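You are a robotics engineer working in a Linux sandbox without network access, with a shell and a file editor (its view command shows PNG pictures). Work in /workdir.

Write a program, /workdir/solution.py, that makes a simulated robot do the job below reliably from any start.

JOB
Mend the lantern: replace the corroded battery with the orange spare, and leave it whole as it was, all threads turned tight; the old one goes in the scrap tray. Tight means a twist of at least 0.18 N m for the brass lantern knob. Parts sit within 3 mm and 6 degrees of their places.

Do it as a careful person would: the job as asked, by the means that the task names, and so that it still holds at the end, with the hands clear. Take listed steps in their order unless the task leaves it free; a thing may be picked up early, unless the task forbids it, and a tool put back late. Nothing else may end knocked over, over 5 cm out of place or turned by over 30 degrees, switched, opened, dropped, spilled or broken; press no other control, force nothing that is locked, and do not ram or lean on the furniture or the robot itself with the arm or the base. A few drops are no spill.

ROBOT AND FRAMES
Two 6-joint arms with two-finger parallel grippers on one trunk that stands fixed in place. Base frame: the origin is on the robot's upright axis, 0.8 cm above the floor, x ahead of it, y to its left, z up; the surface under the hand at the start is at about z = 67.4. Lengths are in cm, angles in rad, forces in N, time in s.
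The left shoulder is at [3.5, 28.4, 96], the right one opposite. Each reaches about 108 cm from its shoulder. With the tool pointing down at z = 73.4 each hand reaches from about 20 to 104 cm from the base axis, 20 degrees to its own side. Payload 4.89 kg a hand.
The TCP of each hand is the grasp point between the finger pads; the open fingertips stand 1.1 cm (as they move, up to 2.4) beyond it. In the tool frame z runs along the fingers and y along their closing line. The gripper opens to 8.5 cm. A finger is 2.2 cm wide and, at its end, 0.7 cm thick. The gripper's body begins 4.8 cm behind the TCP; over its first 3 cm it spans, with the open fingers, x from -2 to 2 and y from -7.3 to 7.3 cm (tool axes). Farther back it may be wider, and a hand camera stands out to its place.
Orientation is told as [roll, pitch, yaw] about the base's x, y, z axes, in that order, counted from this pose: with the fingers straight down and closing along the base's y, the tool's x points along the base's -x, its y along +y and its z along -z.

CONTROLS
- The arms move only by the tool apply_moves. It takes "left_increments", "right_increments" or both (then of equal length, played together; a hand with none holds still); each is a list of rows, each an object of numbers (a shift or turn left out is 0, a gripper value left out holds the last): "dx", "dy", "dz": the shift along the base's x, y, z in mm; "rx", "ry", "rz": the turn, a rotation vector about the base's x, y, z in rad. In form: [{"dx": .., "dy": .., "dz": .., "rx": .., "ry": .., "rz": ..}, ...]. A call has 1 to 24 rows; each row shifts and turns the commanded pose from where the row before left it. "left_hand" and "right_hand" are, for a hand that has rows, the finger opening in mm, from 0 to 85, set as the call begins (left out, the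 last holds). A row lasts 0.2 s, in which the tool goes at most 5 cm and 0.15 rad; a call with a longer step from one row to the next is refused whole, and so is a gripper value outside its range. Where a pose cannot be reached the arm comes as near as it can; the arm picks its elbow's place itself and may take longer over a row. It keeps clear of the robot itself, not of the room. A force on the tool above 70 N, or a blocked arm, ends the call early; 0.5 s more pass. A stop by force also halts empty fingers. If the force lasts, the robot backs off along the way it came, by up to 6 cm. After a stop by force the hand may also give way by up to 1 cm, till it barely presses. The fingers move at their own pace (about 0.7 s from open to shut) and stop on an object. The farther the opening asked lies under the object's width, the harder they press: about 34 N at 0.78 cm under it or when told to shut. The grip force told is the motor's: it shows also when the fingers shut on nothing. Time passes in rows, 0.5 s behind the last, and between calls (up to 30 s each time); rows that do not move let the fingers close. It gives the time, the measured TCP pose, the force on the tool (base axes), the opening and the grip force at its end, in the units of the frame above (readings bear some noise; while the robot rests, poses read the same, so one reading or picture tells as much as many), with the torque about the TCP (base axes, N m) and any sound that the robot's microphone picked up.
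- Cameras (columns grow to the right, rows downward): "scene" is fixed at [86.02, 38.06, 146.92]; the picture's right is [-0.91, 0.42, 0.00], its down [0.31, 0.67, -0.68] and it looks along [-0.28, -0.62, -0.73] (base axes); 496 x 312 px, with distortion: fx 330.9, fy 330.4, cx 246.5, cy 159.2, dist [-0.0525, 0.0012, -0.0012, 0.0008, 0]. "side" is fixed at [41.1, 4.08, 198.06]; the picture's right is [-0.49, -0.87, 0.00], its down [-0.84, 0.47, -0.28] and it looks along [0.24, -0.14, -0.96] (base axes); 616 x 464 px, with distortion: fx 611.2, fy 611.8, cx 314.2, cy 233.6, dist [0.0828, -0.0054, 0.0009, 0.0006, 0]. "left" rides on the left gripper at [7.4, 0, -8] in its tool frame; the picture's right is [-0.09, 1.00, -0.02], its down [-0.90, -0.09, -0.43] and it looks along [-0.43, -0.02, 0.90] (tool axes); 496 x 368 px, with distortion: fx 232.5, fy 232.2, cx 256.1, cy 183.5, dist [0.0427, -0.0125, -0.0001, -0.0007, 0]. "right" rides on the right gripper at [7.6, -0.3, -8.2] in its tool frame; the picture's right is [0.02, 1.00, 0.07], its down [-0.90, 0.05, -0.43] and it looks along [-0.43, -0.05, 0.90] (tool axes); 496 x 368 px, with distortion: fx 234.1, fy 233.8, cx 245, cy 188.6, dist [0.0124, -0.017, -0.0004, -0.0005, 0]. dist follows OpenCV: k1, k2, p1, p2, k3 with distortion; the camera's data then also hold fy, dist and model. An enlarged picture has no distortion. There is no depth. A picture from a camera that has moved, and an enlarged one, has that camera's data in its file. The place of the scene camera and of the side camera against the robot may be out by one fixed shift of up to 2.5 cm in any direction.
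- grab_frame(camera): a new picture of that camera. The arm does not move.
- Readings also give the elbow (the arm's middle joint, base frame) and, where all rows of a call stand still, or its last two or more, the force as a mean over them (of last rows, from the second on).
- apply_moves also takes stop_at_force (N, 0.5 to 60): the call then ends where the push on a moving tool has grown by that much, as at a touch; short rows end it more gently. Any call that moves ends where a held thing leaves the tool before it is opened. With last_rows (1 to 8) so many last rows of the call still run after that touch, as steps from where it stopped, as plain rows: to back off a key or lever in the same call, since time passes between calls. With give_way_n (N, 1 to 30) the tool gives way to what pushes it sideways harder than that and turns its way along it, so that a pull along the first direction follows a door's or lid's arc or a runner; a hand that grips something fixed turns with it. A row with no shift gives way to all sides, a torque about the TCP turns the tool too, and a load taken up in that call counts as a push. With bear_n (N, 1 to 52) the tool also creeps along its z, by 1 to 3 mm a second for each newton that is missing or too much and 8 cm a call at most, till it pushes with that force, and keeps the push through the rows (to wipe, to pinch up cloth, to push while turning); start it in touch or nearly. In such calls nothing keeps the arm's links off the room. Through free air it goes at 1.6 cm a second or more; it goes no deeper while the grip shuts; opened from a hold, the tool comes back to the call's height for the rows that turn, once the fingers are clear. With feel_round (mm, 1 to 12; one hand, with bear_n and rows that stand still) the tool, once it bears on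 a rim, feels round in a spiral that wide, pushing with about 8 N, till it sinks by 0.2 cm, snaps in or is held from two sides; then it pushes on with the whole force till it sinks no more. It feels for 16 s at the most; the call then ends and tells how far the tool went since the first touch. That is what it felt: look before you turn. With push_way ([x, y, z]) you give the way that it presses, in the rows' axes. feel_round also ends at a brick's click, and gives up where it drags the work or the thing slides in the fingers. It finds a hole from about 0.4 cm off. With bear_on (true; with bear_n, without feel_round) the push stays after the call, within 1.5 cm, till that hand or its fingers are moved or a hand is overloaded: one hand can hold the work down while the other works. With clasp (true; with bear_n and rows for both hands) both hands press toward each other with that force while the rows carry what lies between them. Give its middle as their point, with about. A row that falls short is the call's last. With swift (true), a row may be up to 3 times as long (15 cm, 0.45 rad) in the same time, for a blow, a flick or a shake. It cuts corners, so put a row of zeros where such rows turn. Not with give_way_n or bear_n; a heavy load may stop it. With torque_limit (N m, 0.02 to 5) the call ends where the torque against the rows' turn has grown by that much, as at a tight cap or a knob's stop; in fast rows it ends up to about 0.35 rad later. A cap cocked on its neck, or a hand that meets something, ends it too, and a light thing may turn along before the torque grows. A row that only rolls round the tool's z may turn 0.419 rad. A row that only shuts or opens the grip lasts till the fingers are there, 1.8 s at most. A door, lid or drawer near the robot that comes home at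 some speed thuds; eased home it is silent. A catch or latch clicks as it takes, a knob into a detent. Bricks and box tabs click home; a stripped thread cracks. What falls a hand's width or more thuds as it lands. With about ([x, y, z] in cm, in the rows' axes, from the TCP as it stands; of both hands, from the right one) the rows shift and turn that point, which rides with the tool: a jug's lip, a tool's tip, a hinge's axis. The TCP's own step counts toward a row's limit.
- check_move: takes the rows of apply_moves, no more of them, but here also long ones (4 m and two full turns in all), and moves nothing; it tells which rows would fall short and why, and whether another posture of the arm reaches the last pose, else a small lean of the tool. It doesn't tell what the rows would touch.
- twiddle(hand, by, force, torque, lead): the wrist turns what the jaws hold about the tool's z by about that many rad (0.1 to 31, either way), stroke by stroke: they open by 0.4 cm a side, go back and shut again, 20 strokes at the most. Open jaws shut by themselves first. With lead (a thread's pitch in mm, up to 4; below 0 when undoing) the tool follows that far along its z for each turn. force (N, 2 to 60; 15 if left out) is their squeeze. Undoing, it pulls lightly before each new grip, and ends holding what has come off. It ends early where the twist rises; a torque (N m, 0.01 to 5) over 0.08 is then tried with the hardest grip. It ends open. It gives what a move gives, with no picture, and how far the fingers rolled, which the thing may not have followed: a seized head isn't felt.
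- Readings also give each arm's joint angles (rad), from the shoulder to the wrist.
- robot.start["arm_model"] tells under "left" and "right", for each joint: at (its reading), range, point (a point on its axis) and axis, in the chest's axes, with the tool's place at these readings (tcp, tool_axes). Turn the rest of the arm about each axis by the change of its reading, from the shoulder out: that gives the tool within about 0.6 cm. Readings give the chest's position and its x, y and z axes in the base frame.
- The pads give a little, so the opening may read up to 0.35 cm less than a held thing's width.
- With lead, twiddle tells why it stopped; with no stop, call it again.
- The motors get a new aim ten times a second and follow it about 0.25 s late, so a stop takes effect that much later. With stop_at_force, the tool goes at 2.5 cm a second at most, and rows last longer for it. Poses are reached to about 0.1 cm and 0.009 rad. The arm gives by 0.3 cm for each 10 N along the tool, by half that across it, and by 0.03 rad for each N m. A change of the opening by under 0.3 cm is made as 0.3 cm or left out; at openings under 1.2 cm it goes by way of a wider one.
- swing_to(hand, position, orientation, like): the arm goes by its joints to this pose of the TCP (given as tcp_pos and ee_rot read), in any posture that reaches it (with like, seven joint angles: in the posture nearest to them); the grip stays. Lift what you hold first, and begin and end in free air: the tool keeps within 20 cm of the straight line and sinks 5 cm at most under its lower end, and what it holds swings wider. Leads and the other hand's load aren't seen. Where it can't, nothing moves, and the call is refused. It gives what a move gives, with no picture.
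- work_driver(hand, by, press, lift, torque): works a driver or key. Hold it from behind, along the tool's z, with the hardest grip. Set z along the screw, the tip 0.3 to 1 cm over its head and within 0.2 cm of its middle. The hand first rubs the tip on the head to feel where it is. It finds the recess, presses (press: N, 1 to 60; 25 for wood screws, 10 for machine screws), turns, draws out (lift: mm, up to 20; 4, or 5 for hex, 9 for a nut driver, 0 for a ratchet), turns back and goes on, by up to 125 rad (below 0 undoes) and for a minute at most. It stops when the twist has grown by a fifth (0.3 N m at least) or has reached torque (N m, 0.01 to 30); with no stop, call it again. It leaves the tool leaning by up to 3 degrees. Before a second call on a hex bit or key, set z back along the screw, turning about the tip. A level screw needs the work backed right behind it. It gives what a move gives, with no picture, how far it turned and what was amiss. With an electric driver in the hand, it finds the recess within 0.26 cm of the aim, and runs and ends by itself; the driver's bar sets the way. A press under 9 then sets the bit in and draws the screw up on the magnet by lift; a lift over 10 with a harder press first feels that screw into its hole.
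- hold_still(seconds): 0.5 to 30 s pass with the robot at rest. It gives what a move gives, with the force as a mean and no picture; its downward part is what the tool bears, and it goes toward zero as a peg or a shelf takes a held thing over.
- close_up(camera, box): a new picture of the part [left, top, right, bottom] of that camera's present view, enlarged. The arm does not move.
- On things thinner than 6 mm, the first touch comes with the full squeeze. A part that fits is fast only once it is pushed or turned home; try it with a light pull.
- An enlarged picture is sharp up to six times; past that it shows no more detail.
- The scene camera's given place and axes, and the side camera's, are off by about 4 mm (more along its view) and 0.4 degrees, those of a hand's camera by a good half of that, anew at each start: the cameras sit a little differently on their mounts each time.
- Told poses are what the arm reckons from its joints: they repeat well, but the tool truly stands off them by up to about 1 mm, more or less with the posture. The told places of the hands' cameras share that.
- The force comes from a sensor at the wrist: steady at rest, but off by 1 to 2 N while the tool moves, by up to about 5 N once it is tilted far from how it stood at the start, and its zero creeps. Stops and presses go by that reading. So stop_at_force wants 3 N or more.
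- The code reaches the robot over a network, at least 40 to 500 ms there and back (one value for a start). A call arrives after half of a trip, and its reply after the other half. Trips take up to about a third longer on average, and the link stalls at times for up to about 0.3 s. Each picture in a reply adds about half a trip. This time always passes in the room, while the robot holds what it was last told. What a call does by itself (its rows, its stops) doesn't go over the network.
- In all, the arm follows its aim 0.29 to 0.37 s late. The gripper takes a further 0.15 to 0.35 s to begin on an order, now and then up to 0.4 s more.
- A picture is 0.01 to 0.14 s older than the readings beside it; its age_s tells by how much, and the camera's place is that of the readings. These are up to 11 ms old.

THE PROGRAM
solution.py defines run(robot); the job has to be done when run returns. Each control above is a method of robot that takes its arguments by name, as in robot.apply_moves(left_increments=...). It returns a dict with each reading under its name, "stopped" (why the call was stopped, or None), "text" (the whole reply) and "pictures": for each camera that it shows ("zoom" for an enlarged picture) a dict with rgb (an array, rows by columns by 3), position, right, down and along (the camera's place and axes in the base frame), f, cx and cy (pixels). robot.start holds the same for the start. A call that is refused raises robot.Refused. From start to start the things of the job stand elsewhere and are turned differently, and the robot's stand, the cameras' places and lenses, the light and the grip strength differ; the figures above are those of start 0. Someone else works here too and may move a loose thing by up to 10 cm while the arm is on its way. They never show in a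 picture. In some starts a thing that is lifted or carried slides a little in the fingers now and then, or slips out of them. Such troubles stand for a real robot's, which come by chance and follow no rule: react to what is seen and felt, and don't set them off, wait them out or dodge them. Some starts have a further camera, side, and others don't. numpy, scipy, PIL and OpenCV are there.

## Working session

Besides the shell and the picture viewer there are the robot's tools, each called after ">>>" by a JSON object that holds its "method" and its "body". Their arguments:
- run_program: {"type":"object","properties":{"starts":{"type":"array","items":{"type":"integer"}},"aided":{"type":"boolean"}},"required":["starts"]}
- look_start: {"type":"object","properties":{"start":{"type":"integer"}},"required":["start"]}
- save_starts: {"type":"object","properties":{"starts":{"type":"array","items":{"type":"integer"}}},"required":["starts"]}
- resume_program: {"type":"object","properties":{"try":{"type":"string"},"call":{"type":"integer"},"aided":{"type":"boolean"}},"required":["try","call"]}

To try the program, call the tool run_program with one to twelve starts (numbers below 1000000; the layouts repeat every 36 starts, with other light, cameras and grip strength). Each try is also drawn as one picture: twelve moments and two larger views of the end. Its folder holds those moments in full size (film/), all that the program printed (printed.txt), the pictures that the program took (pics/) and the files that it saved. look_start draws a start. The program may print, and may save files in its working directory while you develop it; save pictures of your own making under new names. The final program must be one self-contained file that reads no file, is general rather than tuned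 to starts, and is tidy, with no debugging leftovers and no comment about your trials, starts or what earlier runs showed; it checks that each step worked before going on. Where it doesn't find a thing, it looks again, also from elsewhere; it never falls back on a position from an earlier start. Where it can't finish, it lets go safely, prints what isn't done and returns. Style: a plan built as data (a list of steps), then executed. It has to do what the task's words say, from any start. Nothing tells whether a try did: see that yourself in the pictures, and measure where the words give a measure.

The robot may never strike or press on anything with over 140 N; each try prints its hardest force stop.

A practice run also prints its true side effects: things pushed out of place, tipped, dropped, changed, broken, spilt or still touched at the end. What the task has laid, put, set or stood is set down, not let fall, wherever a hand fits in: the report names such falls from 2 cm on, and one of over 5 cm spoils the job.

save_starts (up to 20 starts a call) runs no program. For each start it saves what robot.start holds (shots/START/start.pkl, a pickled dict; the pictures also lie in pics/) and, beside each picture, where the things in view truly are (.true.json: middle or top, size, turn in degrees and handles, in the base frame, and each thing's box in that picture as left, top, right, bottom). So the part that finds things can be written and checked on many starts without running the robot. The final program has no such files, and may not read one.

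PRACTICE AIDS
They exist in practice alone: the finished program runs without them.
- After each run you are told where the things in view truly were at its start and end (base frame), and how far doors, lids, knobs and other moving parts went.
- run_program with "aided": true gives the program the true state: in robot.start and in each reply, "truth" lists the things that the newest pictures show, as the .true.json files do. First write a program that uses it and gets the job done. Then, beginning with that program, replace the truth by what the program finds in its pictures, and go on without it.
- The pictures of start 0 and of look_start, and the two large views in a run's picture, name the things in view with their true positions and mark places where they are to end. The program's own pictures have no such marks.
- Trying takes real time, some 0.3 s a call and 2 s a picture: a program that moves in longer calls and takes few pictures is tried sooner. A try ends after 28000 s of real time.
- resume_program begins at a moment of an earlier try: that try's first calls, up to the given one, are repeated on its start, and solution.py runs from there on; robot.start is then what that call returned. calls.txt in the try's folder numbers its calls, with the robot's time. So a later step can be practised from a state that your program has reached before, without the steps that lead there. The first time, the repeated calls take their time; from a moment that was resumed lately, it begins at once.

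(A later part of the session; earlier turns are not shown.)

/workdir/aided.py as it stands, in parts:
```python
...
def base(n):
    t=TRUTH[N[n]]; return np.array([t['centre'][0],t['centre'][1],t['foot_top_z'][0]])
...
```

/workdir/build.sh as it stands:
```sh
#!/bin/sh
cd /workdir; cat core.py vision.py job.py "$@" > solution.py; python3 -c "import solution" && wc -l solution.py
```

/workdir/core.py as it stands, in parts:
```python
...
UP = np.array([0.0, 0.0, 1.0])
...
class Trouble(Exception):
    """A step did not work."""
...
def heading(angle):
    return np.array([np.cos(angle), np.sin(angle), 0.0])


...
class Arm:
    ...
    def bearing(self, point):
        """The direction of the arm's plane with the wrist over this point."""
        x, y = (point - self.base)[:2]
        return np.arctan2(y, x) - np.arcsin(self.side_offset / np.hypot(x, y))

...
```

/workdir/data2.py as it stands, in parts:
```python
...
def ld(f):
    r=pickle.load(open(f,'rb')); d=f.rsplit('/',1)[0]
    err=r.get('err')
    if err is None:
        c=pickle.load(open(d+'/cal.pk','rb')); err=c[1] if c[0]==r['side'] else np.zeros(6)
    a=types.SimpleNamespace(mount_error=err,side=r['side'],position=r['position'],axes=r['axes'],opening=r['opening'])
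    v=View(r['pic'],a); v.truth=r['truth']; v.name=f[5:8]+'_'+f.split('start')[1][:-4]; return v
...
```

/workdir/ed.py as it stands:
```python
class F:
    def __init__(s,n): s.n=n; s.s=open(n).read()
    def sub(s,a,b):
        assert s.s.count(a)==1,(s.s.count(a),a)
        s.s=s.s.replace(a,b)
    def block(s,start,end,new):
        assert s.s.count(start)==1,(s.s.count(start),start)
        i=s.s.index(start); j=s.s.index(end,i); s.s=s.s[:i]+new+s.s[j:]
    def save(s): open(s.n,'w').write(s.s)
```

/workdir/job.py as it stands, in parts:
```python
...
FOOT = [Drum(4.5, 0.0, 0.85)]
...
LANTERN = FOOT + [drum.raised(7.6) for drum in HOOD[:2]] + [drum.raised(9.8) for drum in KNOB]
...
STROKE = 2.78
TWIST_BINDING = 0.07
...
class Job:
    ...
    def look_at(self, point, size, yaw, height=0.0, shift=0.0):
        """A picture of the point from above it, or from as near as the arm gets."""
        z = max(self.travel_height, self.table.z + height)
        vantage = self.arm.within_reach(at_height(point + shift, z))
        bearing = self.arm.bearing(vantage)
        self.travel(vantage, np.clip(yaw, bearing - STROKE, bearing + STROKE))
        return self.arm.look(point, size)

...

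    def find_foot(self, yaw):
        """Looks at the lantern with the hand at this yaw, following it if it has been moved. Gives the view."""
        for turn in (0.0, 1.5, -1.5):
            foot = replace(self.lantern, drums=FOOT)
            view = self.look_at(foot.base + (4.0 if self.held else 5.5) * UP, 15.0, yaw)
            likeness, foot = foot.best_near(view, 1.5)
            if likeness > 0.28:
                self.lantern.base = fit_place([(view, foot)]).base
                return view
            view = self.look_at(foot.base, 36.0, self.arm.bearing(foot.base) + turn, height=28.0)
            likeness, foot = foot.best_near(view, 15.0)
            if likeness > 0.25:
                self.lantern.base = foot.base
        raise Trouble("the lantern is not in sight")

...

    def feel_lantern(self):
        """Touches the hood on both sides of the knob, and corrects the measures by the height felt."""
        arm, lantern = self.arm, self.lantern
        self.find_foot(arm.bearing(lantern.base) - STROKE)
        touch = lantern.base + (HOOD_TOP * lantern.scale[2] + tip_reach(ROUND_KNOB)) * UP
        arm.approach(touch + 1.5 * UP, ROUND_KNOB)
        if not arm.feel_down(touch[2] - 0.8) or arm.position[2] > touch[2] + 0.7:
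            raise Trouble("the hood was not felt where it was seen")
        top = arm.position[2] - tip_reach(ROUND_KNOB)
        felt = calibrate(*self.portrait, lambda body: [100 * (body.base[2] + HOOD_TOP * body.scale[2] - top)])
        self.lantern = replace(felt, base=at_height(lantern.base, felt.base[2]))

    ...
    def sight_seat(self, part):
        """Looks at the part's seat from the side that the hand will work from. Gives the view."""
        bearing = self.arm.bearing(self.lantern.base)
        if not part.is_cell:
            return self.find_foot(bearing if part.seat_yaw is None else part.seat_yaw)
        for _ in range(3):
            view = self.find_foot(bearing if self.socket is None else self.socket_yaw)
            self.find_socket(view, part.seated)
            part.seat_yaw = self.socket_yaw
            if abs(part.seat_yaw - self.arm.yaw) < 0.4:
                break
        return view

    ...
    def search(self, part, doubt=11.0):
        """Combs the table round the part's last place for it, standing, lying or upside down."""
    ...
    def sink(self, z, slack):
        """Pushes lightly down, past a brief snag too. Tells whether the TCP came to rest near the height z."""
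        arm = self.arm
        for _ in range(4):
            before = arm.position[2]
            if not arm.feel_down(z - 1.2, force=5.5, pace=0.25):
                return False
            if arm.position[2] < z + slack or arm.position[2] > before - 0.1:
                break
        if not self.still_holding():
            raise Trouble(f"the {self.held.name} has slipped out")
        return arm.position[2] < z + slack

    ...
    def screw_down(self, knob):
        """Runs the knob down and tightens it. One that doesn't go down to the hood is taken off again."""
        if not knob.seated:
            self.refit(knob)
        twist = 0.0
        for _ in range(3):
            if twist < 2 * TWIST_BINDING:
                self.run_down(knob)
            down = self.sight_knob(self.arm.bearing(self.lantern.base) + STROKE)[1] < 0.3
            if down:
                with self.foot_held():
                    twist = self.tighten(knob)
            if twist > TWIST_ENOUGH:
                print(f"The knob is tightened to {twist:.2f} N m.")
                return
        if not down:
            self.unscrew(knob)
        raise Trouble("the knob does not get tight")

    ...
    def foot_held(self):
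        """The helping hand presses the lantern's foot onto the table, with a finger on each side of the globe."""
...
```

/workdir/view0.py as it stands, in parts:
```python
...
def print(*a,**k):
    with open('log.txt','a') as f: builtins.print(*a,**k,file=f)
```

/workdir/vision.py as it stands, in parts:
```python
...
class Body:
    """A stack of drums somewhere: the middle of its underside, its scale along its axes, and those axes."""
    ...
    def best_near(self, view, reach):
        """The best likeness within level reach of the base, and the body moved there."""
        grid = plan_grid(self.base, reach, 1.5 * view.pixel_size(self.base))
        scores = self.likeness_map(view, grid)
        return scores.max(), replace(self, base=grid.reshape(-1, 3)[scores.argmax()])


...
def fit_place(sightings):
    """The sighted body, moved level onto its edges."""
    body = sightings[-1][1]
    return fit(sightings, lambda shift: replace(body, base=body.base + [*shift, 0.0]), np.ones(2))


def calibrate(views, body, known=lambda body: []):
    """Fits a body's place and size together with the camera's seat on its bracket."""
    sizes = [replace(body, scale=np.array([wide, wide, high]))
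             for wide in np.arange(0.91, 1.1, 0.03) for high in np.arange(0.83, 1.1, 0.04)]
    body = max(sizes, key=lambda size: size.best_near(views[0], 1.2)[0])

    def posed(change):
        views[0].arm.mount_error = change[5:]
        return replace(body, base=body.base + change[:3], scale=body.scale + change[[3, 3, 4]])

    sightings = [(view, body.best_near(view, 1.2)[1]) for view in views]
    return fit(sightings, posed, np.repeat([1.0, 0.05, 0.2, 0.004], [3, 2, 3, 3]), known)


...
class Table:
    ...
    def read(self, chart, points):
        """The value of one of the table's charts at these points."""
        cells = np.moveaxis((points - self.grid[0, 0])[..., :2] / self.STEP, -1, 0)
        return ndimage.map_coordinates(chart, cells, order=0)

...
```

```bash
cd /workdir && for s in 85 87; do f=$(ls runs/022_start$s/log.txt runs/022_start$s/*/log.txt 2>/dev/null | head -1); n=$(grep -n "> tighten" $f | head -1 | cut -d: -f1); sed -n "$((n-8)),$((n+12))p" $f | cut -c1-260; echo ----; done
```

```text
   . 224 569.6 l [76.01, 13.23, 81.96] [-0.002, 2.574] F [-0.7, -0.3, -0.9] T -0.02 w 8.48
   < best_near v40 1.50 = (0.45,B[76.01 13.24 67.32])
  < find_foot = v40
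 < sight_knob = (0.56,0.00)
 . 226 574.7 r [65.88, 7.53, 75.29] [-0.798, 0.513] F [-2.5, -0.9, 1.3] T -0.03 w 6.44
 . 227 579.5 r [73.74, 11.94, 71.15] [-0.801, 0.513] F [-2.6, -1.3, 1.3] T 0.0 w 6.44
 . 228 581.6 r [73.73, 11.92, 70.36] [-0.801, 0.515] F [-2.5, -2.1, 2.5] T 0.06 w 6.44 stopped in row 7): the force on the tool changed by as muc
 . 229 583.9 r [73.71, 11.92, 70.54] [-0.815, 0.513] F [-2.1, -1.7, 21.0] T 0.03 w 5.72
 > tighten knob
  > reach_knob knob 2.78
   > sight_knob 2.57
    > find_foot 2.57
     . 230 585.7 l [76.05, 13.24, 81.98] [-0.002, 2.574] F [-0.3, -0.1, -0.2] T -0.01 w 8.48 stopped in row 3): the held thing left the tool; the comma
     !! find_foot stopped in row 3 (right hand): the held thing left the tool; the commanded pose is now the measured one
    !! sight_knob stopped in row 3 (right hand): the held thing left the tool; the commanded pose is now the measured one
   !! reach_knob stopped in row 3 (right hand): the held thing left the tool; the commanded pose is now the measured one
  !! tighten stopped in row 3 (right hand): the held thing left the tool; the commanded pose is now the measured one
 . 231 587.7 r [73.75, 12.06, 71.94] [-0.813, 0.513] F [-2.1, -1.6, 0.7] T 0.04 w 7.2
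 . 232 589.7 r [65.91, 7.43, 75.47] [-0.815, 0.513] F [-2.1, -1.1, 1.0] T 0.0 w 7.2
 . 233 593.7 r [47.97, -48.02, 99.34] [-0.005, 0.002] F [0.1, 0.8, 0.1] T 0.0 w 7.2
 !! screw_down stopped in row 3 (right hand): the held thing left the tool; the commanded pose is now the measured one
----
   . 252 703.3 l [80.05, 7.39, 84.98] [-0.005, 2.517] F [0.1, -0.3, -0.2] T -0.03 w 8.53
   < best_near v42 1.50 = (0.47,B[80.04  7.37 70.73])
  < find_foot = v42
 < sight_knob = (0.51,0.00)
 . 254 709.2 r [69.42, 2.4, 78.81] [-0.795, 0.438] F [-2.3, -2.5, -0.6] T 0.11 w 6.23
 . 255 714.2 r [77.64, 6.18, 74.68] [-0.798, 0.438] F [-2.4, -2.2, -0.6] T 0.09 w 6.23
 . 256 716.9 r [77.62, 6.2, 73.67] [-0.803, 0.44] F [-2.8, -2.1, 0.4] T 0.07 w 6.23 stopped in row 9): the force on the tool changed by as muc
 . 257 719.5 r [77.59, 6.2, 73.67] [-0.812, 0.44] F [-7.3, -4.3, 18.8] T 0.11 w 6.17
 > tighten knob
  > reach_knob knob 2.78
   > sight_knob 2.51
    > find_foot 2.51
     . 258 721.7 l [80.05, 7.39, 84.98] [-0.005, 2.517] F [0.0, 0.5, -0.6] T 0.0 w 8.53 stopped in row 3): the held thing left the tool; the comma
     !! find_foot stopped in row 3 (right hand): the held thing left the tool; the commanded pose is now the measured one
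    !! sight_knob stopped in row 3 (right hand): the held thing left the tool; the commanded pose is now the measured one
   !! reach_knob stopped in row 3 (right hand): the held thing left the tool; the commanded pose is now the measured one
  !! tighten stopped in row 3 (right hand): the held thing left the tool; the commanded pose is now the measured one
 . 259 724.0 r [77.64, 6.21, 75.3] [-0.817, 0.443] F [-2.7, -2.2, -1.3] T 0.07 w 7.07
 . 260 726.2 r [69.46, 2.39, 78.85] [-0.817, 0.443] F [-2.5, -2.4, -1.1] T 0.1 w 7.07
 . 261 730.3 r [47.97, -47.95, 102.63] [0.002, 0.002] F [-0.7, -0.2, 0.1] T 0.0 w 7.07
 !! screw_down stopped in row 3 (right hand): the held thing left the tool; the commanded pose is now the measured one
----
```

```bash
cd /workdir && for d in runs/019_* runs/020_* runs/021_* runs/022_*; do f=$(ls $d/log.txt $d/*/log.txt 2>/dev/null | head -1); for n in $(grep -n "> tighten" $f | cut -d: -f1); do echo -n "$(basename $d) "; sed -n "$((n-2)),$((n-1))p" $f | sed -E 's/^ *\. [0-9]+ [0-9.]+ //; s/stopped in.*//' | tr '\n' '|' ; echo; done; done; ls runs/022_start85 runs/022_start85/film | head -80
```

```text
019_start10 r [78.73, 28.42, 70.49] [-0.805, 0.646] F [-1.7, 1.7, 3.0] T -0.27 w 6.12 |r [78.71, 28.34, 70.63] [-0.815, 0.642] F [-6.6, -4.2, 21.0] T -0.22 w 5.48|
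019_start7 l [80.92, -7.72, 70.19] [-0.8, -0.426] F [2.3, -1.4, 2.7] T 0.0 w 6.44 |l [80.88, -7.8, 70.15] [-0.813, -0.433] F [1.4, -0.4, 19.6] T 0.02 w 6.48|
020_start0 l [82.68, -13.66, 70.54] [-0.806, -0.487] F [-1.2, -0.4, 1.1] T 0.12 w 6.32 |l [82.67, -13.7, 70.53] [-0.811, -0.494] F [-4.7, -0.1, 17.7] T 0.17 w 6.24|
020_start0 l [82.63, -13.52, 70.48] [-0.801, -0.478] F [-1.3, 0.0, 1.7] T 0.1 w 6.37 |l [82.69, -13.69, 70.36] [-0.812, -0.478] F [-4.5, 1.7, 19.2] T 0.1 w 6.75|
020_start1 l [76.27, -21.72, 71.34] [-0.803, -0.601] F [-0.1, 3.2, 5.2] T -0.29 w 6.45 |l [76.18, -21.72, 71.45] [-0.817, -0.601] F [-6.0, 6.4, 24.3] T -0.26 w 5.85|
020_start11 l [76.46, -14.24, 72.26] [-0.801, -0.524] F [0.7, 0.3, 0.4] T -0.07 w 6.32 |l [76.45, -14.25, 72.23] [-0.813, -0.524] F [-2.4, 2.3, 18.0] T -0.05 w 6.39|
020_start12 r [78.52, 8.9, 75.63] [-0.801, 0.459] F [-1.5, 2.0, -1.8] T -0.22 w 6.33 |r [78.53, 8.92, 75.59] [-0.815, 0.459] F [-4.1, -0.2, 14.9] T -0.3 w 6.4|
020_start13 r [73.72, 11.94, 70.38] [-0.803, 0.519] F [1.2, -0.1, 3.3] T 0.18 w 6.44 |r [73.7, 11.91, 70.37] [-0.813, 0.518] F [-3.4, -3.9, 23.7] T 0.16 w 6.36|
020_start14 l [88.03, -16.96, 72.72] [-0.804, -0.484] F [3.2, -4.8, 1.7] T 0.3 w 6.52 |l [88.0, -17.01, 72.75] [-0.81, -0.49] F [-2.5, -2.0, 17.5] T 0.36 w 6.36|
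020_start17 r [77.07, 24.7, 73.56] [-0.796, 0.613] F [0.1, -1.2, 3.5] T 0.06 w 6.43 |r [77.1, 24.68, 73.56] [-0.814, 0.611] F [-3.0, -3.7, 19.6] T 0.0 w 6.32|
020_start17 r [77.31, 24.41, 73.61] [-0.799, 0.616] F [0.2, -1.7, 2.6] T 0.11 w 6.37 |r [77.28, 24.49, 73.55] [-0.806, 0.618] F [-0.2, -1.5, 16.8] T 0.18 w 6.43|
020_start18 r [72.73, 4.62, 67.57] [-0.801, 0.449] F [0.0, -1.4, 2.4] T 0.14 w 6.12 |r [72.67, 4.67, 67.54] [-0.812, 0.449] F [-5.2, -4.1, 22.1] T 0.21 w 6.0|
020_start3 r [77.87, 32.81, 70.78] [-0.803, 0.672] F [0.7, 2.8, 4.0] T -0.16 w 6.33 |r [77.88, 32.86, 70.74] [-0.813, 0.674] F [-3.0, -1.0, 18.5] T -0.17 w 6.44|
020_start5 r [71.59, 35.91, 67.83] [-0.803, 0.736] F [-2.1, 0.5, 2.6] T -0.15 w 6.24 |r [71.56, 35.95, 67.78] [-0.813, 0.737] F [-5.2, -1.1, 16.6] T -0.14 w 6.32|
020_start9 l [81.59, -1.84, 75.65] [-0.798, -0.38] F [0.6, 0.8, 2.1] T -0.08 w 6.44 |l [81.57, -1.92, 75.58] [-0.81, -0.379] F [-1.6, 0.0, 17.3] T -0.14 w 6.48|
021_start37 l [75.93, -21.56, 71.26] [-0.803, -0.597] F [-0.5, 0.2, 0.9] T 0.0 w 6.44 |l [75.93, -21.59, 71.22] [-0.812, -0.599] F [-3.2, 2.4, 18.1] T 0.07 w 6.51|
021_start41 r [71.64, 36.13, 67.91] [-0.801, 0.735] F [0.4, -0.4, 0.0] T 0.02 w 6.25 |r [71.62, 36.26, 67.84] [-0.807, 0.737] F [-3.2, -2.0, 14.5] T 0.11 w 6.28|
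021_start42 r [78.4, 4.79, 69.07] [-0.799, 0.408] F [2.3, 0.3, 1.0] T 0.06 w 6.43 |r [78.38, 4.82, 69.03] [-0.813, 0.41] F [-1.3, -1.0, 18.5] T 0.0 w 6.53|
021_start47 l [76.34, -14.05, 72.31] [-0.799, -0.522] F [-0.1, 1.0, 2.0] T 0.01 w 6.34 |l [76.28, -14.15, 72.22] [-0.812, -0.518] F [-3.4, 1.0, 17.9] T -0.01 w 6.4|
021_start51 r [78.42, 6.57, 73.74] [-0.799, 0.442] F [2.1, 0.3, 2.5] T 0.05 w 6.31 |r [78.43, 6.58, 73.71] [-0.813, 0.442] F [-0.7, -1.1, 21.0] T 0.02 w 6.36|
021_start51 r [78.47, 6.43, 73.81] [-0.796, 0.434] F [1.7, -1.0, 2.5] T 0.11 w 6.29 |r [78.46, 6.51, 73.74] [-0.81, 0.431] F [1.1, 0.6, 18.5] T 0.06 w 6.31|
022_start72 l [82.36, -13.66, 70.56] [-0.799, -0.493] F [0.3, 0.0, 1.3] T 0.11 w 6.31 |l [82.32, -13.69, 70.53] [-0.811, -0.491] F [-4.2, 1.6, 18.5] T 0.05 w 6.24|
022_start74 r [78.97, 4.83, 73.66] [-0.805, 0.409] F [0.3, -0.8, -0.2] T 0.09 w 6.52 |r [78.96, 4.82, 73.61] [-0.817, 0.41] F [-2.2, -2.5, 17.8] T 0.11 w 6.61|
022_start76 r [89.88, 19.93, 66.96] [-0.801, 0.503] F [0.5, 2.7, 1.9] T -0.15 w 6.43 |r [90.04, 19.97, 66.9] [-0.812, 0.504] F [-2.0, -1.5, 17.1] T -0.18 w 6.49|
022_start79 l [80.78, -7.89, 70.21] [-0.801, -0.441] F [1.9, -0.1, -1.7] T -0.1 w 6.45 |l [80.75, -7.86, 70.21] [-0.817, -0.44] F [-2.3, 3.0, 16.8] T -0.13 w 6.35|
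022_start80 r [83.7, 5.64, 71.07] [-0.812, 0.403] F [-0.3, 1.3, 1.5] T -0.1 w 6.24 |r [83.71, 5.63, 71.03] [-0.819, 0.401] F [-4.1, -1.1, 17.8] T -0.09 w 6.28|
022_start82 r [78.74, 28.43, 70.56] [-0.806, 0.641] F [0.6, 2.4, 1.6] T -0.15 w 6.12 |r [78.83, 28.38, 70.54] [-0.813, 0.637] F [-0.5, -0.1, 17.1] T -0.24 w 6.15|
022_start85 r [73.73, 11.92, 70.36] [-0.801, 0.515] F [-2.5, -2.1, 2.5] T 0.06 w 6.44 |r [73.71, 11.92, 70.54] [-0.815, 0.513] F [-2.1, -1.7, 21.0] T 0.03 w 5.72|
022_start85 r [74.05, 12.06, 70.37] [-0.801, 0.515] F [-2.5, -1.8, 2.1] T 0.06 w 6.4 |r [73.97, 12.03, 70.37] [-0.82, 0.517] F [-5.5, -2.6, 21.3] T 0.03 w 6.32|
022_start87 r [77.62, 6.2, 73.67] [-0.803, 0.44] F [-2.8, -2.1, 0.4] T 0.07 w 6.23 |r [77.59, 6.2, 73.67] [-0.812, 0.44] F [-7.3, -4.3, 18.8] T 0.11 w 6.17|
022_start87 r [77.99, 6.34, 73.73] [-0.794, 0.438] F [-2.7, -2.1, 0.8] T 0.07 w 6.29 |r [77.9, 6.37, 73.72] [-0.808, 0.44] F [-6.9, -5.1, 19.1] T 0.13 w 6.17|
022_start88 l [84.0, -8.18, 71.99] [-0.801, -0.435] F [-0.9, -0.3, 2.3] T 0.08 w 6.24 |l [84.0, -8.17, 71.95] [-0.813, -0.435] F [-4.5, 1.7, 18.8] T 0.1 w 6.27|
022_start89 r [77.06, 24.68, 73.54] [-0.803, 0.611] F [-0.8, -0.7, 0.5] T -0.06 w 6.44 |r [76.99, 24.6, 73.76] [-0.817, 0.618] F [-3.6, -2.0, 20.4] T -0.31 w 5.52|
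022_start91 r [86.96, 16.34, 66.93] [-0.801, 0.491] F [-1.2, 2.3, 4.9] T -0.17 w 6.32 |r [86.99, 16.31, 66.89] [-0.813, 0.49] F [-5.1, -1.0, 20.7] T -0.15 w 6.4|
runs/022_start85:
calls.txt
film
film.png
log.txt
pics
printed.txt
solution.py
v000_survey.pkl
v001_survey.pkl
v002_survey.pkl
v003_survey.pkl
v004_survey.pkl
v005_survey.pkl
v006_survey.pkl
v007_survey.pkl
v008_find_foot.pkl
v009_measure_lantern.pkl
v010_measure_lantern.pkl
v011_measure_lantern.pkl
v012_measure_lantern.pkl
v013_find_foot.pkl
v014_confirm-spa.pkl
v015_confirm-spa.pkl
v016_find_foot.pkl
v017_find_foot.pkl
v018_find_foot.pkl
v019_find_foot.pkl
v020_find_foot.pkl
v021_sight_tray.pkl
v022_sight_tray.pkl
v023_confirm-spa.pkl
v024_confirm-spa.pkl
v025_find_foot.pkl
v026_find_foot.pkl
v027_confirm-glo.pkl
v028_confirm-glo.pkl
v029_find_foot.pkl
v030_find_foot.pkl
v031_confirm-hoo.pkl
v032_confirm-hoo.pkl
v033_find_foot.pkl
v034_find_foot.pkl
v035_confirm-kno.pkl
v036_confirm-kno.pkl
v037_find_foot.pkl
v038_find_foot.pkl
v039_find_foot.pkl
v040_find_foot.pkl
v041_find_foot.pkl
v042_find_foot.pkl
v043_find_foot.pkl
v044_find_foot.pkl
v045_sight_tray.pkl

runs/022_start85/film:
00_0s.png
01_30s.png
02_52s.png
03_95s.png
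04_123s.png
05_160s.png
06_202s.png
07_255s.png
08_322s.png
09_450s.png
10_558s.png
11_669s.png
```

```bash
cd /workdir && cat data2.py && python3 - <<'E'
from ed import F
j=F('job.py')
j.block('    def find_foot(self, yaw):','    def feel_lantern(self):','''    def follow_lantern(self, turn):
        """Looks from higher up for a lantern that is not where it was thought to be."""
        foot = replace(self.lantern, drums=FOOT)
        view = self.look_at(foot.base, 36.0, self.arm.bearing(foot.base) + turn, height=28.0)
        likeness, foot = foot.best_near(view, 15.0)
        if likeness > 0.25:
            self.lantern.base = foot.base

    def find_foot(self, yaw):
        """Fixes the lantern's place from a look with the hand at this yaw. Gives the view."""
        for turn in (0.0, 1.5, -1.5):
            view = self.look_at(self.lantern.base + (4.0 if self.held else 5.5) * UP, 15.0, yaw)
            likeness, foot = replace(self.lantern, drums=FOOT).best_near(view, 1.5)
            if likeness > 0.28:
                self.lantern.base = fit_place([(view, foot)]).base
                return view
            self.follow_lantern(turn)
        raise Trouble("the lantern is not in sight")

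    def measure_lantern(self):
        """Measures the lantern, and the hand camera with it, in five views."""
        arm, views = self.arm, []
        for turn, shift, height in ((0, 0, 0), (0, -5, 21), (1.6, 6, 18), (-1.9, 0, 17), (-STROKE, 0, 0)):
            yaw = arm.bearing(self.lantern.base) + turn
            views.append(self.look_at(self.lantern.base + 6.0 * UP, 14.5, yaw, height, shift * heading(yaw)))
        seen = calibrate(views, self.lantern)
        if min(seen.best_near(view, 0.1)[0] for view in views) < 0.35:
            arm.mount_error = np.zeros(6)
            self.follow_lantern(0.0)
            raise Trouble("the views of the lantern disagree")
        self.lantern, self.portrait = replace(seen), (views, seen)

''')
j.save()
E
for d in runs/020_* runs/022_*; do echo "$(basename $d) $(grep -m1 likely $d/log.txt) $(grep LANTERN $d/log.txt | head -2| tr '\n' ' ' | sed -E 's/ +/ /g')"; done | cut -c1-260
```

```text
import pickle,glob,types,re,numpy as np,cv2,time
exec(open('core.py').read()+open('vision.py').read()+open('job.py').read())
from mont import mont
from data import N,tbase,tscale,bright,draw
def ld(f):
    r=pickle.load(open(f,'rb')); d=f.rsplit('/',1)[0]
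    err=r.get('err')
    if err is None:
        c=pickle.load(open(d+'/cal.pk','rb')); err=c[1] if c[0]==r['side'] else np.zeros(6)
    a=types.SimpleNamespace(mount_error=err,side=r['side'],position=r['position'],axes=r['axes'],opening=r['opening'])
    v=View(r['pic'],a); v.truth=r['truth']; v.name=f[5:8]+'_'+f.split('start')[1][:-4]; return v
def crop(v,p,half,out=300,bodies=()):
    px=v.project(p); h=half/v.pixel_size(p); sc=out/2/h
    im=bright(v); M=np.array([[sc,0,out/2-sc*px[0]],[0,sc,out/2-sc*px[1]]])
    im=cv2.warpAffine(im,M,(out,out),flags=cv2.INTER_CUBIC)
    for b,c in zip(bodies,((0,255,0),(255,0,255),(255,255,0))):
        for q in b.trace(v,*b.outline(v))[0]: cv2.circle(im,tuple(int(x) for x in np.rint((M[:,:2]@q+M[:,2])*16)),12,c,-1,cv2.LINE_AA,4)
    return im
020_start0  likely (0.48,B[ 85.   -15.25  67.5 ]) LANTERN B[ 84.7 -14.89 67.57] [1.004 1.004 1.002] [-0.004 0.041 -0.073 -0.001 0.002 0.003] table 67.50 LANTERN B[ 84.72 -14.89 67.38] [1.004 1.004 1.003] [ 0.008 -0.038 0.096 -0.001 0.002 0.003] table 67.50 
020_start1  likely (0.49,B[ 78.5  -23.25  68.  ]) LANTERN B[ 78.23 -23.31 68.3 ] [1.024 1.024 0.973] [-0.185 0.084 -0.027 0. 0.003 -0.006] table 68.00 LANTERN B[ 78.24 -23.29 68.3 ] [1.024 1.024 0.972] [-0.184 0.08 -0.02 0. 0.003 -0.006] table 68.00 
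020_start11  likely (0.49,B[ 78.5  -15.25  69.2 ]) LANTERN B[ 78.5 -15.44 69.25] [1. 1. 0.971] [-0.359 -0.046 0.024 -0.001 0.002 0.002] table 69.20 LANTERN B[ 78.51 -15.44 69.14] [1. 1. 0.971] [-0.362 -0.086 0.124 -0.001 0.002 0.002] table 69.20 
020_start12  likely (0.48,B[81.25 10.   72.7 ]) LANTERN B[80.99 10.11 72.84] [0.999 0.999 0.993] [ 0.104 0.221 0.1 0.002 -0.002 -0.002] table 72.70 LANTERN B[81.03 10.13 72.59] [0.999 0.999 0.993] [ 0.104 0.106 0.322 0.002 -0.002 -0.002] table 72.70 
020_start13  likely (0.54,B[75.75 13.25 67.6 ]) LANTERN B[75.91 13.1 67.59] [1.015 1.015 0.958] [-0.053 0.19 -0.044 0.002 0. -0.005] table 67.60 LANTERN B[75.87 13.13 67.32] [1.015 1.015 0.958] [-0.037 0.085 0.203 0.002 0. -0.005] table 67.60 
020_start14  likely (0.51,B[ 92.25 -18.    70.  ]) LANTERN B[ 92.3 -17.81 70.19] [1.039 1.039 0.959] [ 0.116 0.187 0.046 -0. -0.002 0.003] table 70.00 LANTERN B[ 90.29 -18.16 69.68] [1.039 1.039 0.959] [ 0.119 0.002 0.516 -0. -0.002 0.003] table 70.00 
020_start17  likely (0.55,B[79.25 26.   70.1 ]) LANTERN B[79.18 26.08 70.05] [1.012 1.012 0.954] [-0.149 0.175 -0.033 0.005 0.003 -0.002] table 70.10 LANTERN B[79.17 26.09 70.49] [1.012 1.012 0.954] [-0.153 0.34 -0.446 0.005 0.003 -0.002] table 70.10 
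020_start18  likely (0.38,B[74.75  6.   64.8 ]) LANTERN B[74.99 5.98 64.89] [0.959 0.959 0.9 ] [-0.032 0.153 -0.138 0.001 -0. 0.002] table 64.80 LANTERN B[75.03 5.98 64.44] [0.959 0.959 0.9 ] [-0.021 -0.059 0.253 0.001 -0. 0.002] table 64.80 
020_start2  likely (0.53,B[81.5   5.75 70.6 ]) LANTERN B[81.44 5.7 70.63] [1.031 1.031 0.945] [-0.086 0.059 0.086 0.001 -0.001 -0.001] table 70.60 LANTERN B[81.46 5.69 70.78] [1.031 1.031 0.945] [-0.081 0.118 -0.061 0.001 -0.001 -0.001] table 70.60 
020_start3  likely (0.55,B[80.  34.5 67.8]) LANTERN B[79.95 34.44 67.68] [1.006 1.006 0.922] [-0.044 -0.045 0.01 -0.001 -0.001 0.004] table 67.80 LANTERN B[79.96 34.44 67.92] [1.006 1.006 0.922] [-0.054 0.053 -0.204 -0.001 -0.001 0.004] table 67.80 
020_start5  likely (0.50,B[73.75 37.75 64.7 ]) LANTERN B[73.48 37.78 64.71] [0.989 0.989 0.912] [-0.02 -0.08 -0.036 0.003 0.001 -0.005] table 64.70 LANTERN B[73.49 37.75 64.87] [0.989 0.989 0.912] [-0.021 -0.001 -0.18 0.003 0.001 -0.005] table 64.70 
020_start9  likely (0.47,B[86.5  -2.25 72.3 ]) LANTERN B[85.9 -2.33 72.27] [1.015 1.015 0.985] [-0.078 -0.206 0.033 0. -0.001 -0.003] table 72.30 LANTERN B[83.86 -3. 72.49] [1.015 1.015 0.985] [-0.069 -0.122 -0.173 0. -0. -0.003] table 72.30 
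022_start72  likely (0.50,B[ 84.5 -15.   67.5]) LANTERN B[ 84.67 -14.99 67.68] [1.003 1.003 0.999] [ 0.059 0.225 0.267 -0.004 -0.002 0.004] table 67.50 LANTERN B[ 84.66 -15. 67.49] [1.003 1.003 0.999] [ 0.054 0.134 0.426 -0.004 -0.002 0.004] table 67.50 
022_start74  likely (0.52,B[81.   5.5 70.7]) LANTERN B[81.44 5.75 71.04] [1.038 1.038 0.95 ] [-0.075 0.454 -0.042 0.002 -0. 0.001] table 70.70 LANTERN B[81.43 5.77 70.74] [1.038 1.038 0.95 ] [-0.076 0.322 0.226 0.002 -0.001 0.001] table 70.70 
022_start76  likely (0.55,B[92.  21.  63.5]) LANTERN B[92.28 20.93 63.48] [1.027 1.027 0.918] [-0.07 -0.053 -0.026 -0.002 -0.002 -0.001] table 63.50 LANTERN B[92.29 20.95 63.92] [1.027 1.027 0.918] [-0.056 0.107 -0.438 -0.002 -0.001 -0.001] table 63.50 
022_start78  likely (0.42,B[89.75 -8.5  71.5 ]) 
022_start79  likely (0.54,B[82.25 -9.25 67.6 ]) LANTERN B[83.03 -9.11 67.73] [1.021 1.021 0.909] [ 0.11 0.159 0.088 -0.002 -0. -0. ] table 67.60 LANTERN B[83. -9.09 67.2 ] [1.021 1.021 0.909] [ 0.117 -0.101 0.552 -0.002 -0. -0. ] table 67.60 
022_start80  likely (0.53,B[86.25  6.75 68.1 ]) LANTERN B[86.19 6.53 67.89] [0.983 0.983 0.973] [-0.12 0.135 -0.031 0.003 0.001 0.002] table 68.10 LANTERN B[86.21 6.56 68.03] [0.983 0.983 0.973] [-0.117 0.196 -0.163 0.003 0.001 0.002] table 68.10 
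022_start82  likely (0.41,B[80.75 30.   67.7 ]) LANTERN B[81.03 29.87 67.58] [0.957 0.957 0.918] [-0.027 0.097 0.095 0.002 -0. -0.003] table 67.70 LANTERN B[81. 29.86 67.49] [0.957 0.957 0.918] [-0.019 0.052 0.174 0.002 -0. -0.003] table 67.70 
022_start85  likely (0.55,B[76.25 12.75 67.2 ]) LANTERN B[75.92 13.09 66.94] [1.014 1.014 0.956] [ 0.317 -0.125 0.027 0.001 0.001 -0.003] table 67.20 LANTERN B[75.93 13.11 67.32] [1.014 1.014 0.956] [ 0.308 0.009 -0.333 0.001 0.001 -0.003] table 67.20 
022_start87  likely (0.54,B[80.   7.5 70.7]) LANTERN B[80.1 7.38 70.75] [0.987 0.987 0.926] [ 0.071 0.054 0. 0.001 -0.003 0.002] table 70.70 LANTERN B[80.13 7.39 70.73] [0.987 0.987 0.926] [ 0.07 0.046 0.017 0.001 -0.003 0.002] table 70.70 
022_start88  likely (0.48,B[86.   -9.25 68.9 ]) LANTERN B[86.47 -9.16 69.02] [0.982 0.982 0.918] [ 0.084 0.1 0.038 -0.003 -0.002 0.006] table 68.90 LANTERN B[86.46 -9.17 68.96] [0.982 0.982 0.918] [ 0.082 0.07 0.087 -0.003 -0.002 0.006] table 68.90 
022_start89  likely (0.54,B[78.5  25.75 70.6 ]) LANTERN B[79.15 26.12 70.72] [1.014 1.014 0.957] [ 0.252 0.381 0.038 -0.003 -0.002 -0.001] table 70.60 LANTERN B[79.12 26.13 70.43] [1.014 1.014 0.957] [ 0.257 0.244 0.297 -0.003 -0.002 -0.001] table 70.60 
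022_start91  likely (0.47,B[89.  17.5 63.9]) LANTERN B[89.24 17.49 63.79] [1.009 1.009 0.893] [ 0.18 -0.081 0.001 -0.001 -0.001 0.001] table 63.90 LANTERN B[89.25 17.5 63.88] [1.009 1.009 0.893] [ 0.178 -0.051 -0.077 -0.001 -0.001 0.001] table 63.90 
```

```bash
cd /workdir && python3 - <<'E'
from ed import F
v=F('vision.py')
v.sub('''             for wide in np.arange(0.91, 1.1, 0.03) for high in np.arange(0.83, 1.1, 0.04)]
    body = max(sizes, key=lambda size: size.best_near(views[0], 1.2)[0])
''','''             for wide in np.arange(0.88, 1.13, 0.03) for high in np.arange(0.83, 1.13, 0.04)]
    body = max((size.best_near(views[0], 1.5) for size in sizes), key=lambda found: found[0])[1]
''')
v.sub("sightings = [(view, body.best_near(view, 1.2)[1]) for view in views]","sightings = [(view, body.best_near(view, 1.5)[1]) for view in views]")
v.save()
j=F('job.py')
j.sub('''        for _ in range(3):
            if twist < 2 * TWIST_BINDING:''','''        for _ in range(4):
            if twist < 2 * TWIST_BINDING:''')
j.sub("with self.foot_held():","with suppress(Slip), self.foot_held():")
j.save()
E
cat > t_cal.py <<'E'
from data2 import *
import sys
from multiprocessing import Pool
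def one(d):
    fs=sorted(glob.glob(d+'/v0*.pkl'))
    k=[i for i,f in enumerate(fs) if 'measure' in f]
    if not k: return d+' none'
    vs=[ld(f) for f in fs[k[0]-1:k[0]+4]]
    arm=vs[0].arm; arm.mount_error=np.zeros(6)
    for v in vs: v.arm=arm
    L=open(d+'/log.txt').read()
    b=np.array(re.search(r'likely \(\S+?,B\[(.*?)\]',L).group(1).split(),float)
    t=time.time()
    s=calibrate(vs,Body(LANTERN,b,np.array([1,1,.95])))
    old=re.search(r'LANTERN (.*?\]) (.*?\])',L)
    return '%s %s %s min %.2f | %s %s  %.0fs'%(d[5:],s.base.round(2),s.scale[1:].round(3),min(s.best_near(v,.1)[0] for v in vs),old.group(1),old.group(2),time.time()-t)
with Pool(4) as p:
    for r in p.imap(one,sorted(glob.glob('runs/022_*')+glob.glob('runs/020_*'))): print(r)
E
OMP_NUM_THREADS=1 python3 t_cal.py
```

```text
020_start0 [ 84.7  -14.89  67.57] [1.004 1.002] min 0.56 | B[ 84.7  -14.89  67.57] [1.004 1.004 1.002]  6s
020_start1 [ 78.23 -23.31  68.3 ] [1.024 0.973] min 0.55 | B[ 78.23 -23.31  68.3 ] [1.024 1.024 0.973]  7s
020_start11 [ 78.5  -15.44  69.25] [1.    0.971] min 0.50 | B[ 78.5  -15.44  69.25] [1.    1.    0.971]  7s
020_start12 [80.99 10.11 72.84] [0.999 0.994] min 0.58 | B[80.99 10.11 72.84] [0.999 0.999 0.993]  6s
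020_start13 [75.91 13.1  67.59] [1.015 0.958] min 0.58 | B[75.91 13.1  67.59] [1.015 1.015 0.958]  6s
020_start14 [ 92.3  -17.81  70.19] [1.039 0.959] min 0.54 | B[ 92.3  -17.81  70.19] [1.039 1.039 0.959]  7s
020_start17 [79.18 26.08 70.04] [1.012 0.954] min 0.58 | B[79.18 26.08 70.05] [1.012 1.012 0.954]  6s
020_start18 [74.99  5.98 64.9 ] [0.959 0.899] min 0.52 | B[74.99  5.98 64.89] [0.959 0.959 0.9  ]  6s
020_start2 [81.44  5.7  70.63] [1.031 0.945] min 0.52 | B[81.44  5.7  70.63] [1.031 1.031 0.945]  7s
020_start3 [79.95 34.44 67.68] [1.006 0.923] min 0.56 | B[79.95 34.44 67.68] [1.006 1.006 0.922]  6s
020_start5 [73.48 37.78 64.71] [0.989 0.912] min 0.59 | B[73.48 37.78 64.71] [0.989 0.989 0.912]  6s
020_start9 [85.9  -2.33 72.26] [1.015 0.985] min 0.56 | B[85.9  -2.33 72.27] [1.015 1.015 0.985]  6s
022_start72 [ 84.67 -14.99  67.68] [1.003 0.999] min 0.59 | B[ 84.67 -14.99  67.68] [1.003 1.003 0.999]  6s
022_start74 [81.44  5.75 71.04] [1.038 0.95 ] min 0.58 | B[81.44  5.75 71.04] [1.038 1.038 0.95 ]  7s
022_start76 [92.28 20.93 63.48] [1.027 0.918] min 0.60 | B[92.28 20.93 63.48] [1.027 1.027 0.918]  6s
runs/022_start78 none
022_start79 [83.03 -9.11 67.72] [1.021 0.909] min 0.61 | B[83.03 -9.11 67.73] [1.021 1.021 0.909]  6s
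022_start80 [86.19  6.53 67.89] [0.983 0.973] min 0.56 | B[86.19  6.53 67.89] [0.983 0.983 0.973]  6s
022_start82 [81.03 29.87 67.58] [0.957 0.917] min 0.57 | B[81.03 29.87 67.58] [0.957 0.957 0.918]  7s
022_start85 [75.92 13.09 66.94] [1.014 0.956] min 0.57 | B[75.92 13.09 66.94] [1.014 1.014 0.956]  6s
022_start87 [80.1   7.38 70.75] [0.987 0.926] min 0.57 | B[80.1   7.38 70.75] [0.987 0.987 0.926]  6s
022_start88 [86.47 -9.16 69.02] [0.982 0.918] min 0.60 | B[86.47 -9.16 69.02] [0.982 0.982 0.918]  5s
022_start89 [79.15 26.12 70.72] [1.014 0.957] min 0.58 | B[79.15 26.12 70.72] [1.014 1.014 0.957]  4s
022_start91 [89.24 17.49 63.79] [1.009 0.893] min 0.55 | B[89.24 17.49 63.79] [1.009 1.009 0.893]  5s
```

```bash
cd /workdir; for f in core.py vision.py job.py; do awk -v f=$f 'length>120{print f":"NR": "length}' $f; done; ./build.sh >/dev/null; python3 -m pyflakes solution.py 2>&1 | head; python3 - <<'E'
import ast,re,collections
s=open('/workdir/solution.py').read()
t=ast.parse(s)
names=set()
for n in ast.walk(t):
    if isinstance(n,(ast.FunctionDef,ast.ClassDef)): names.add(n.name)
    if isinstance(n,ast.Name) and isinstance(n.ctx,ast.Store): names.add(n.id)
    if isinstance(n,ast.Attribute) and isinstance(n.ctx,ast.Store): names.add(n.attr)
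    if isinstance(n,ast.arg): names.add(n.arg)
    if isinstance(n,ast.alias): names.add(n.asname or n.name)
loads=collections.Counter()
for n in ast.walk(t):
    if isinstance(n,ast.Name) and isinstance(n.ctx,ast.Load): loads[n.id]+=1
    if isinstance(n,ast.Attribute) and isinstance(n.ctx,ast.Load): loads[n.attr]+=1
print([n for n in names if not loads[n]])
for f in ast.walk(t):
    if isinstance(f,ast.FunctionDef):
        st={n.id for n in ast.walk(f) if isinstance(n,ast.Name) and isinstance(n.ctx,ast.Store)}|{a.arg for a in f.args.args}
        ld={n.id for n in ast.walk(f) if isinstance(n,ast.Name) and isinstance(n.ctx,ast.Load)}
        if st-ld-{'_'}: print(f.name,st-ld-{'_'})
E
```

```text
vision.py:229: 121
vision.py:306: 123
vision.py:323: 127
vision.py:346: 122
job.py:246: 121
job.py:364: 124
job.py:431: 122
python3.13: No module named pyflakes
['run', '__init__', '_']
```

```bash
cd /workdir && for d in runs/01[0348]_* runs/019_* runs/020_* runs/022_*; do [ -f $d/log.txt ] || continue; grep -n -B2 "^ *\. .*left the tool" $d/log.txt | grep -v "^--" | sed -E 's/ +/ /g; s/F \[.*\] T \S+//' | cut -c1-150 | sed "s|^|$(basename $d) |"; done | head -70
```

```text
014_start7 222- HOLD B[-0.02 -0. 4.78][ 0. 0. -1.] -0.0
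014_start7 223- > find_foot -1.10
014_start7 224: . 136 341.8 r [74.91, -2.11, 83.69] [-0.002, 0.215]  w 0.52 stopped in row 1d): the held thing left the tool; the comm
018_start2 96- > lower [82.28 16.77 73.66] 0.55 0.00
018_start2 97- . 69 151.0 l [82.3, 16.8, 85.74] [-0.001, 0.546]  w 2.21
018_start2 98: . 70 152.5 l [82.31, 16.81, 77.05] [0.0, 0.548]  w 0.0 stopped in row 5: the held thing left the tool; the comman
020_start0 424- < find_foot = v41
020_start0 425- < sight_knob = (0.48,0.00)
020_start0 426: . 237 635.7 r [84.91, -14.81, 82.5] [-0.002, 2.953]  w 3.27 stopped in row 2: the held thing left the tool; the comman
020_start2 246- HOLD B[-0.06 -0. 4.76][ 0. 0. -1.] -0.0
020_start2 247- > find_foot -1.53
020_start2 248: . 139 324.6 l [81.45, 5.72, 87.59] [0.0, -0.843]  w 0.55 stopped in row 2): the held thing left the tool; the comma
020_start2 1044- > set_down
020_start2 1045- > lower [79.98 25. 75.62] -0.05 0.00
020_start2 1046: . 364 788.8 l [80.26, 20.52, 87.77] [-0.007, -1.368]  w 0.55 heard: thud stopped in row 1): the held thing left the tool; the comma
022_start85 419- > sight_knob 2.57
022_start85 420- > find_foot 2.57
022_start85 421: . 230 585.7 l [76.05, 13.24, 81.98] [-0.002, 2.574]  w 8.48 stopped in row 3): the held thing left the tool; the comma
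022_start87 464- > sight_knob 2.51
022_start87 465- > find_foot 2.51
022_start87 466: . 258 721.7 l [80.05, 7.39, 84.98] [-0.005, 2.517]  w 8.53 stopped in row 3): the held thing left the tool; the comma
022_start91 111- > set_down
022_start91 112- > lower [80.76 24.25 66.87] -0.06 0.00
022_start91 113: . 75 195.9 l [81.24, 23.92, 78.4] [0.001, 2.587]  w 0.0 heard: thud stopped in row 7: the held thing left the tool; the comman
022_start91 225- > lower [89.01 28.01 69.8 ] 0.69 0.00
022_start91 226- . 138 348.7 l [89.05, 27.98, 81.32] [0.002, 0.689]  w 5.07
022_start91 227: . 139 352.0 l [89.03, 27.97, 75.58] [0.002, 0.689]  w 4.25 stopped in row 1): the held thing left the tool; the comma
```

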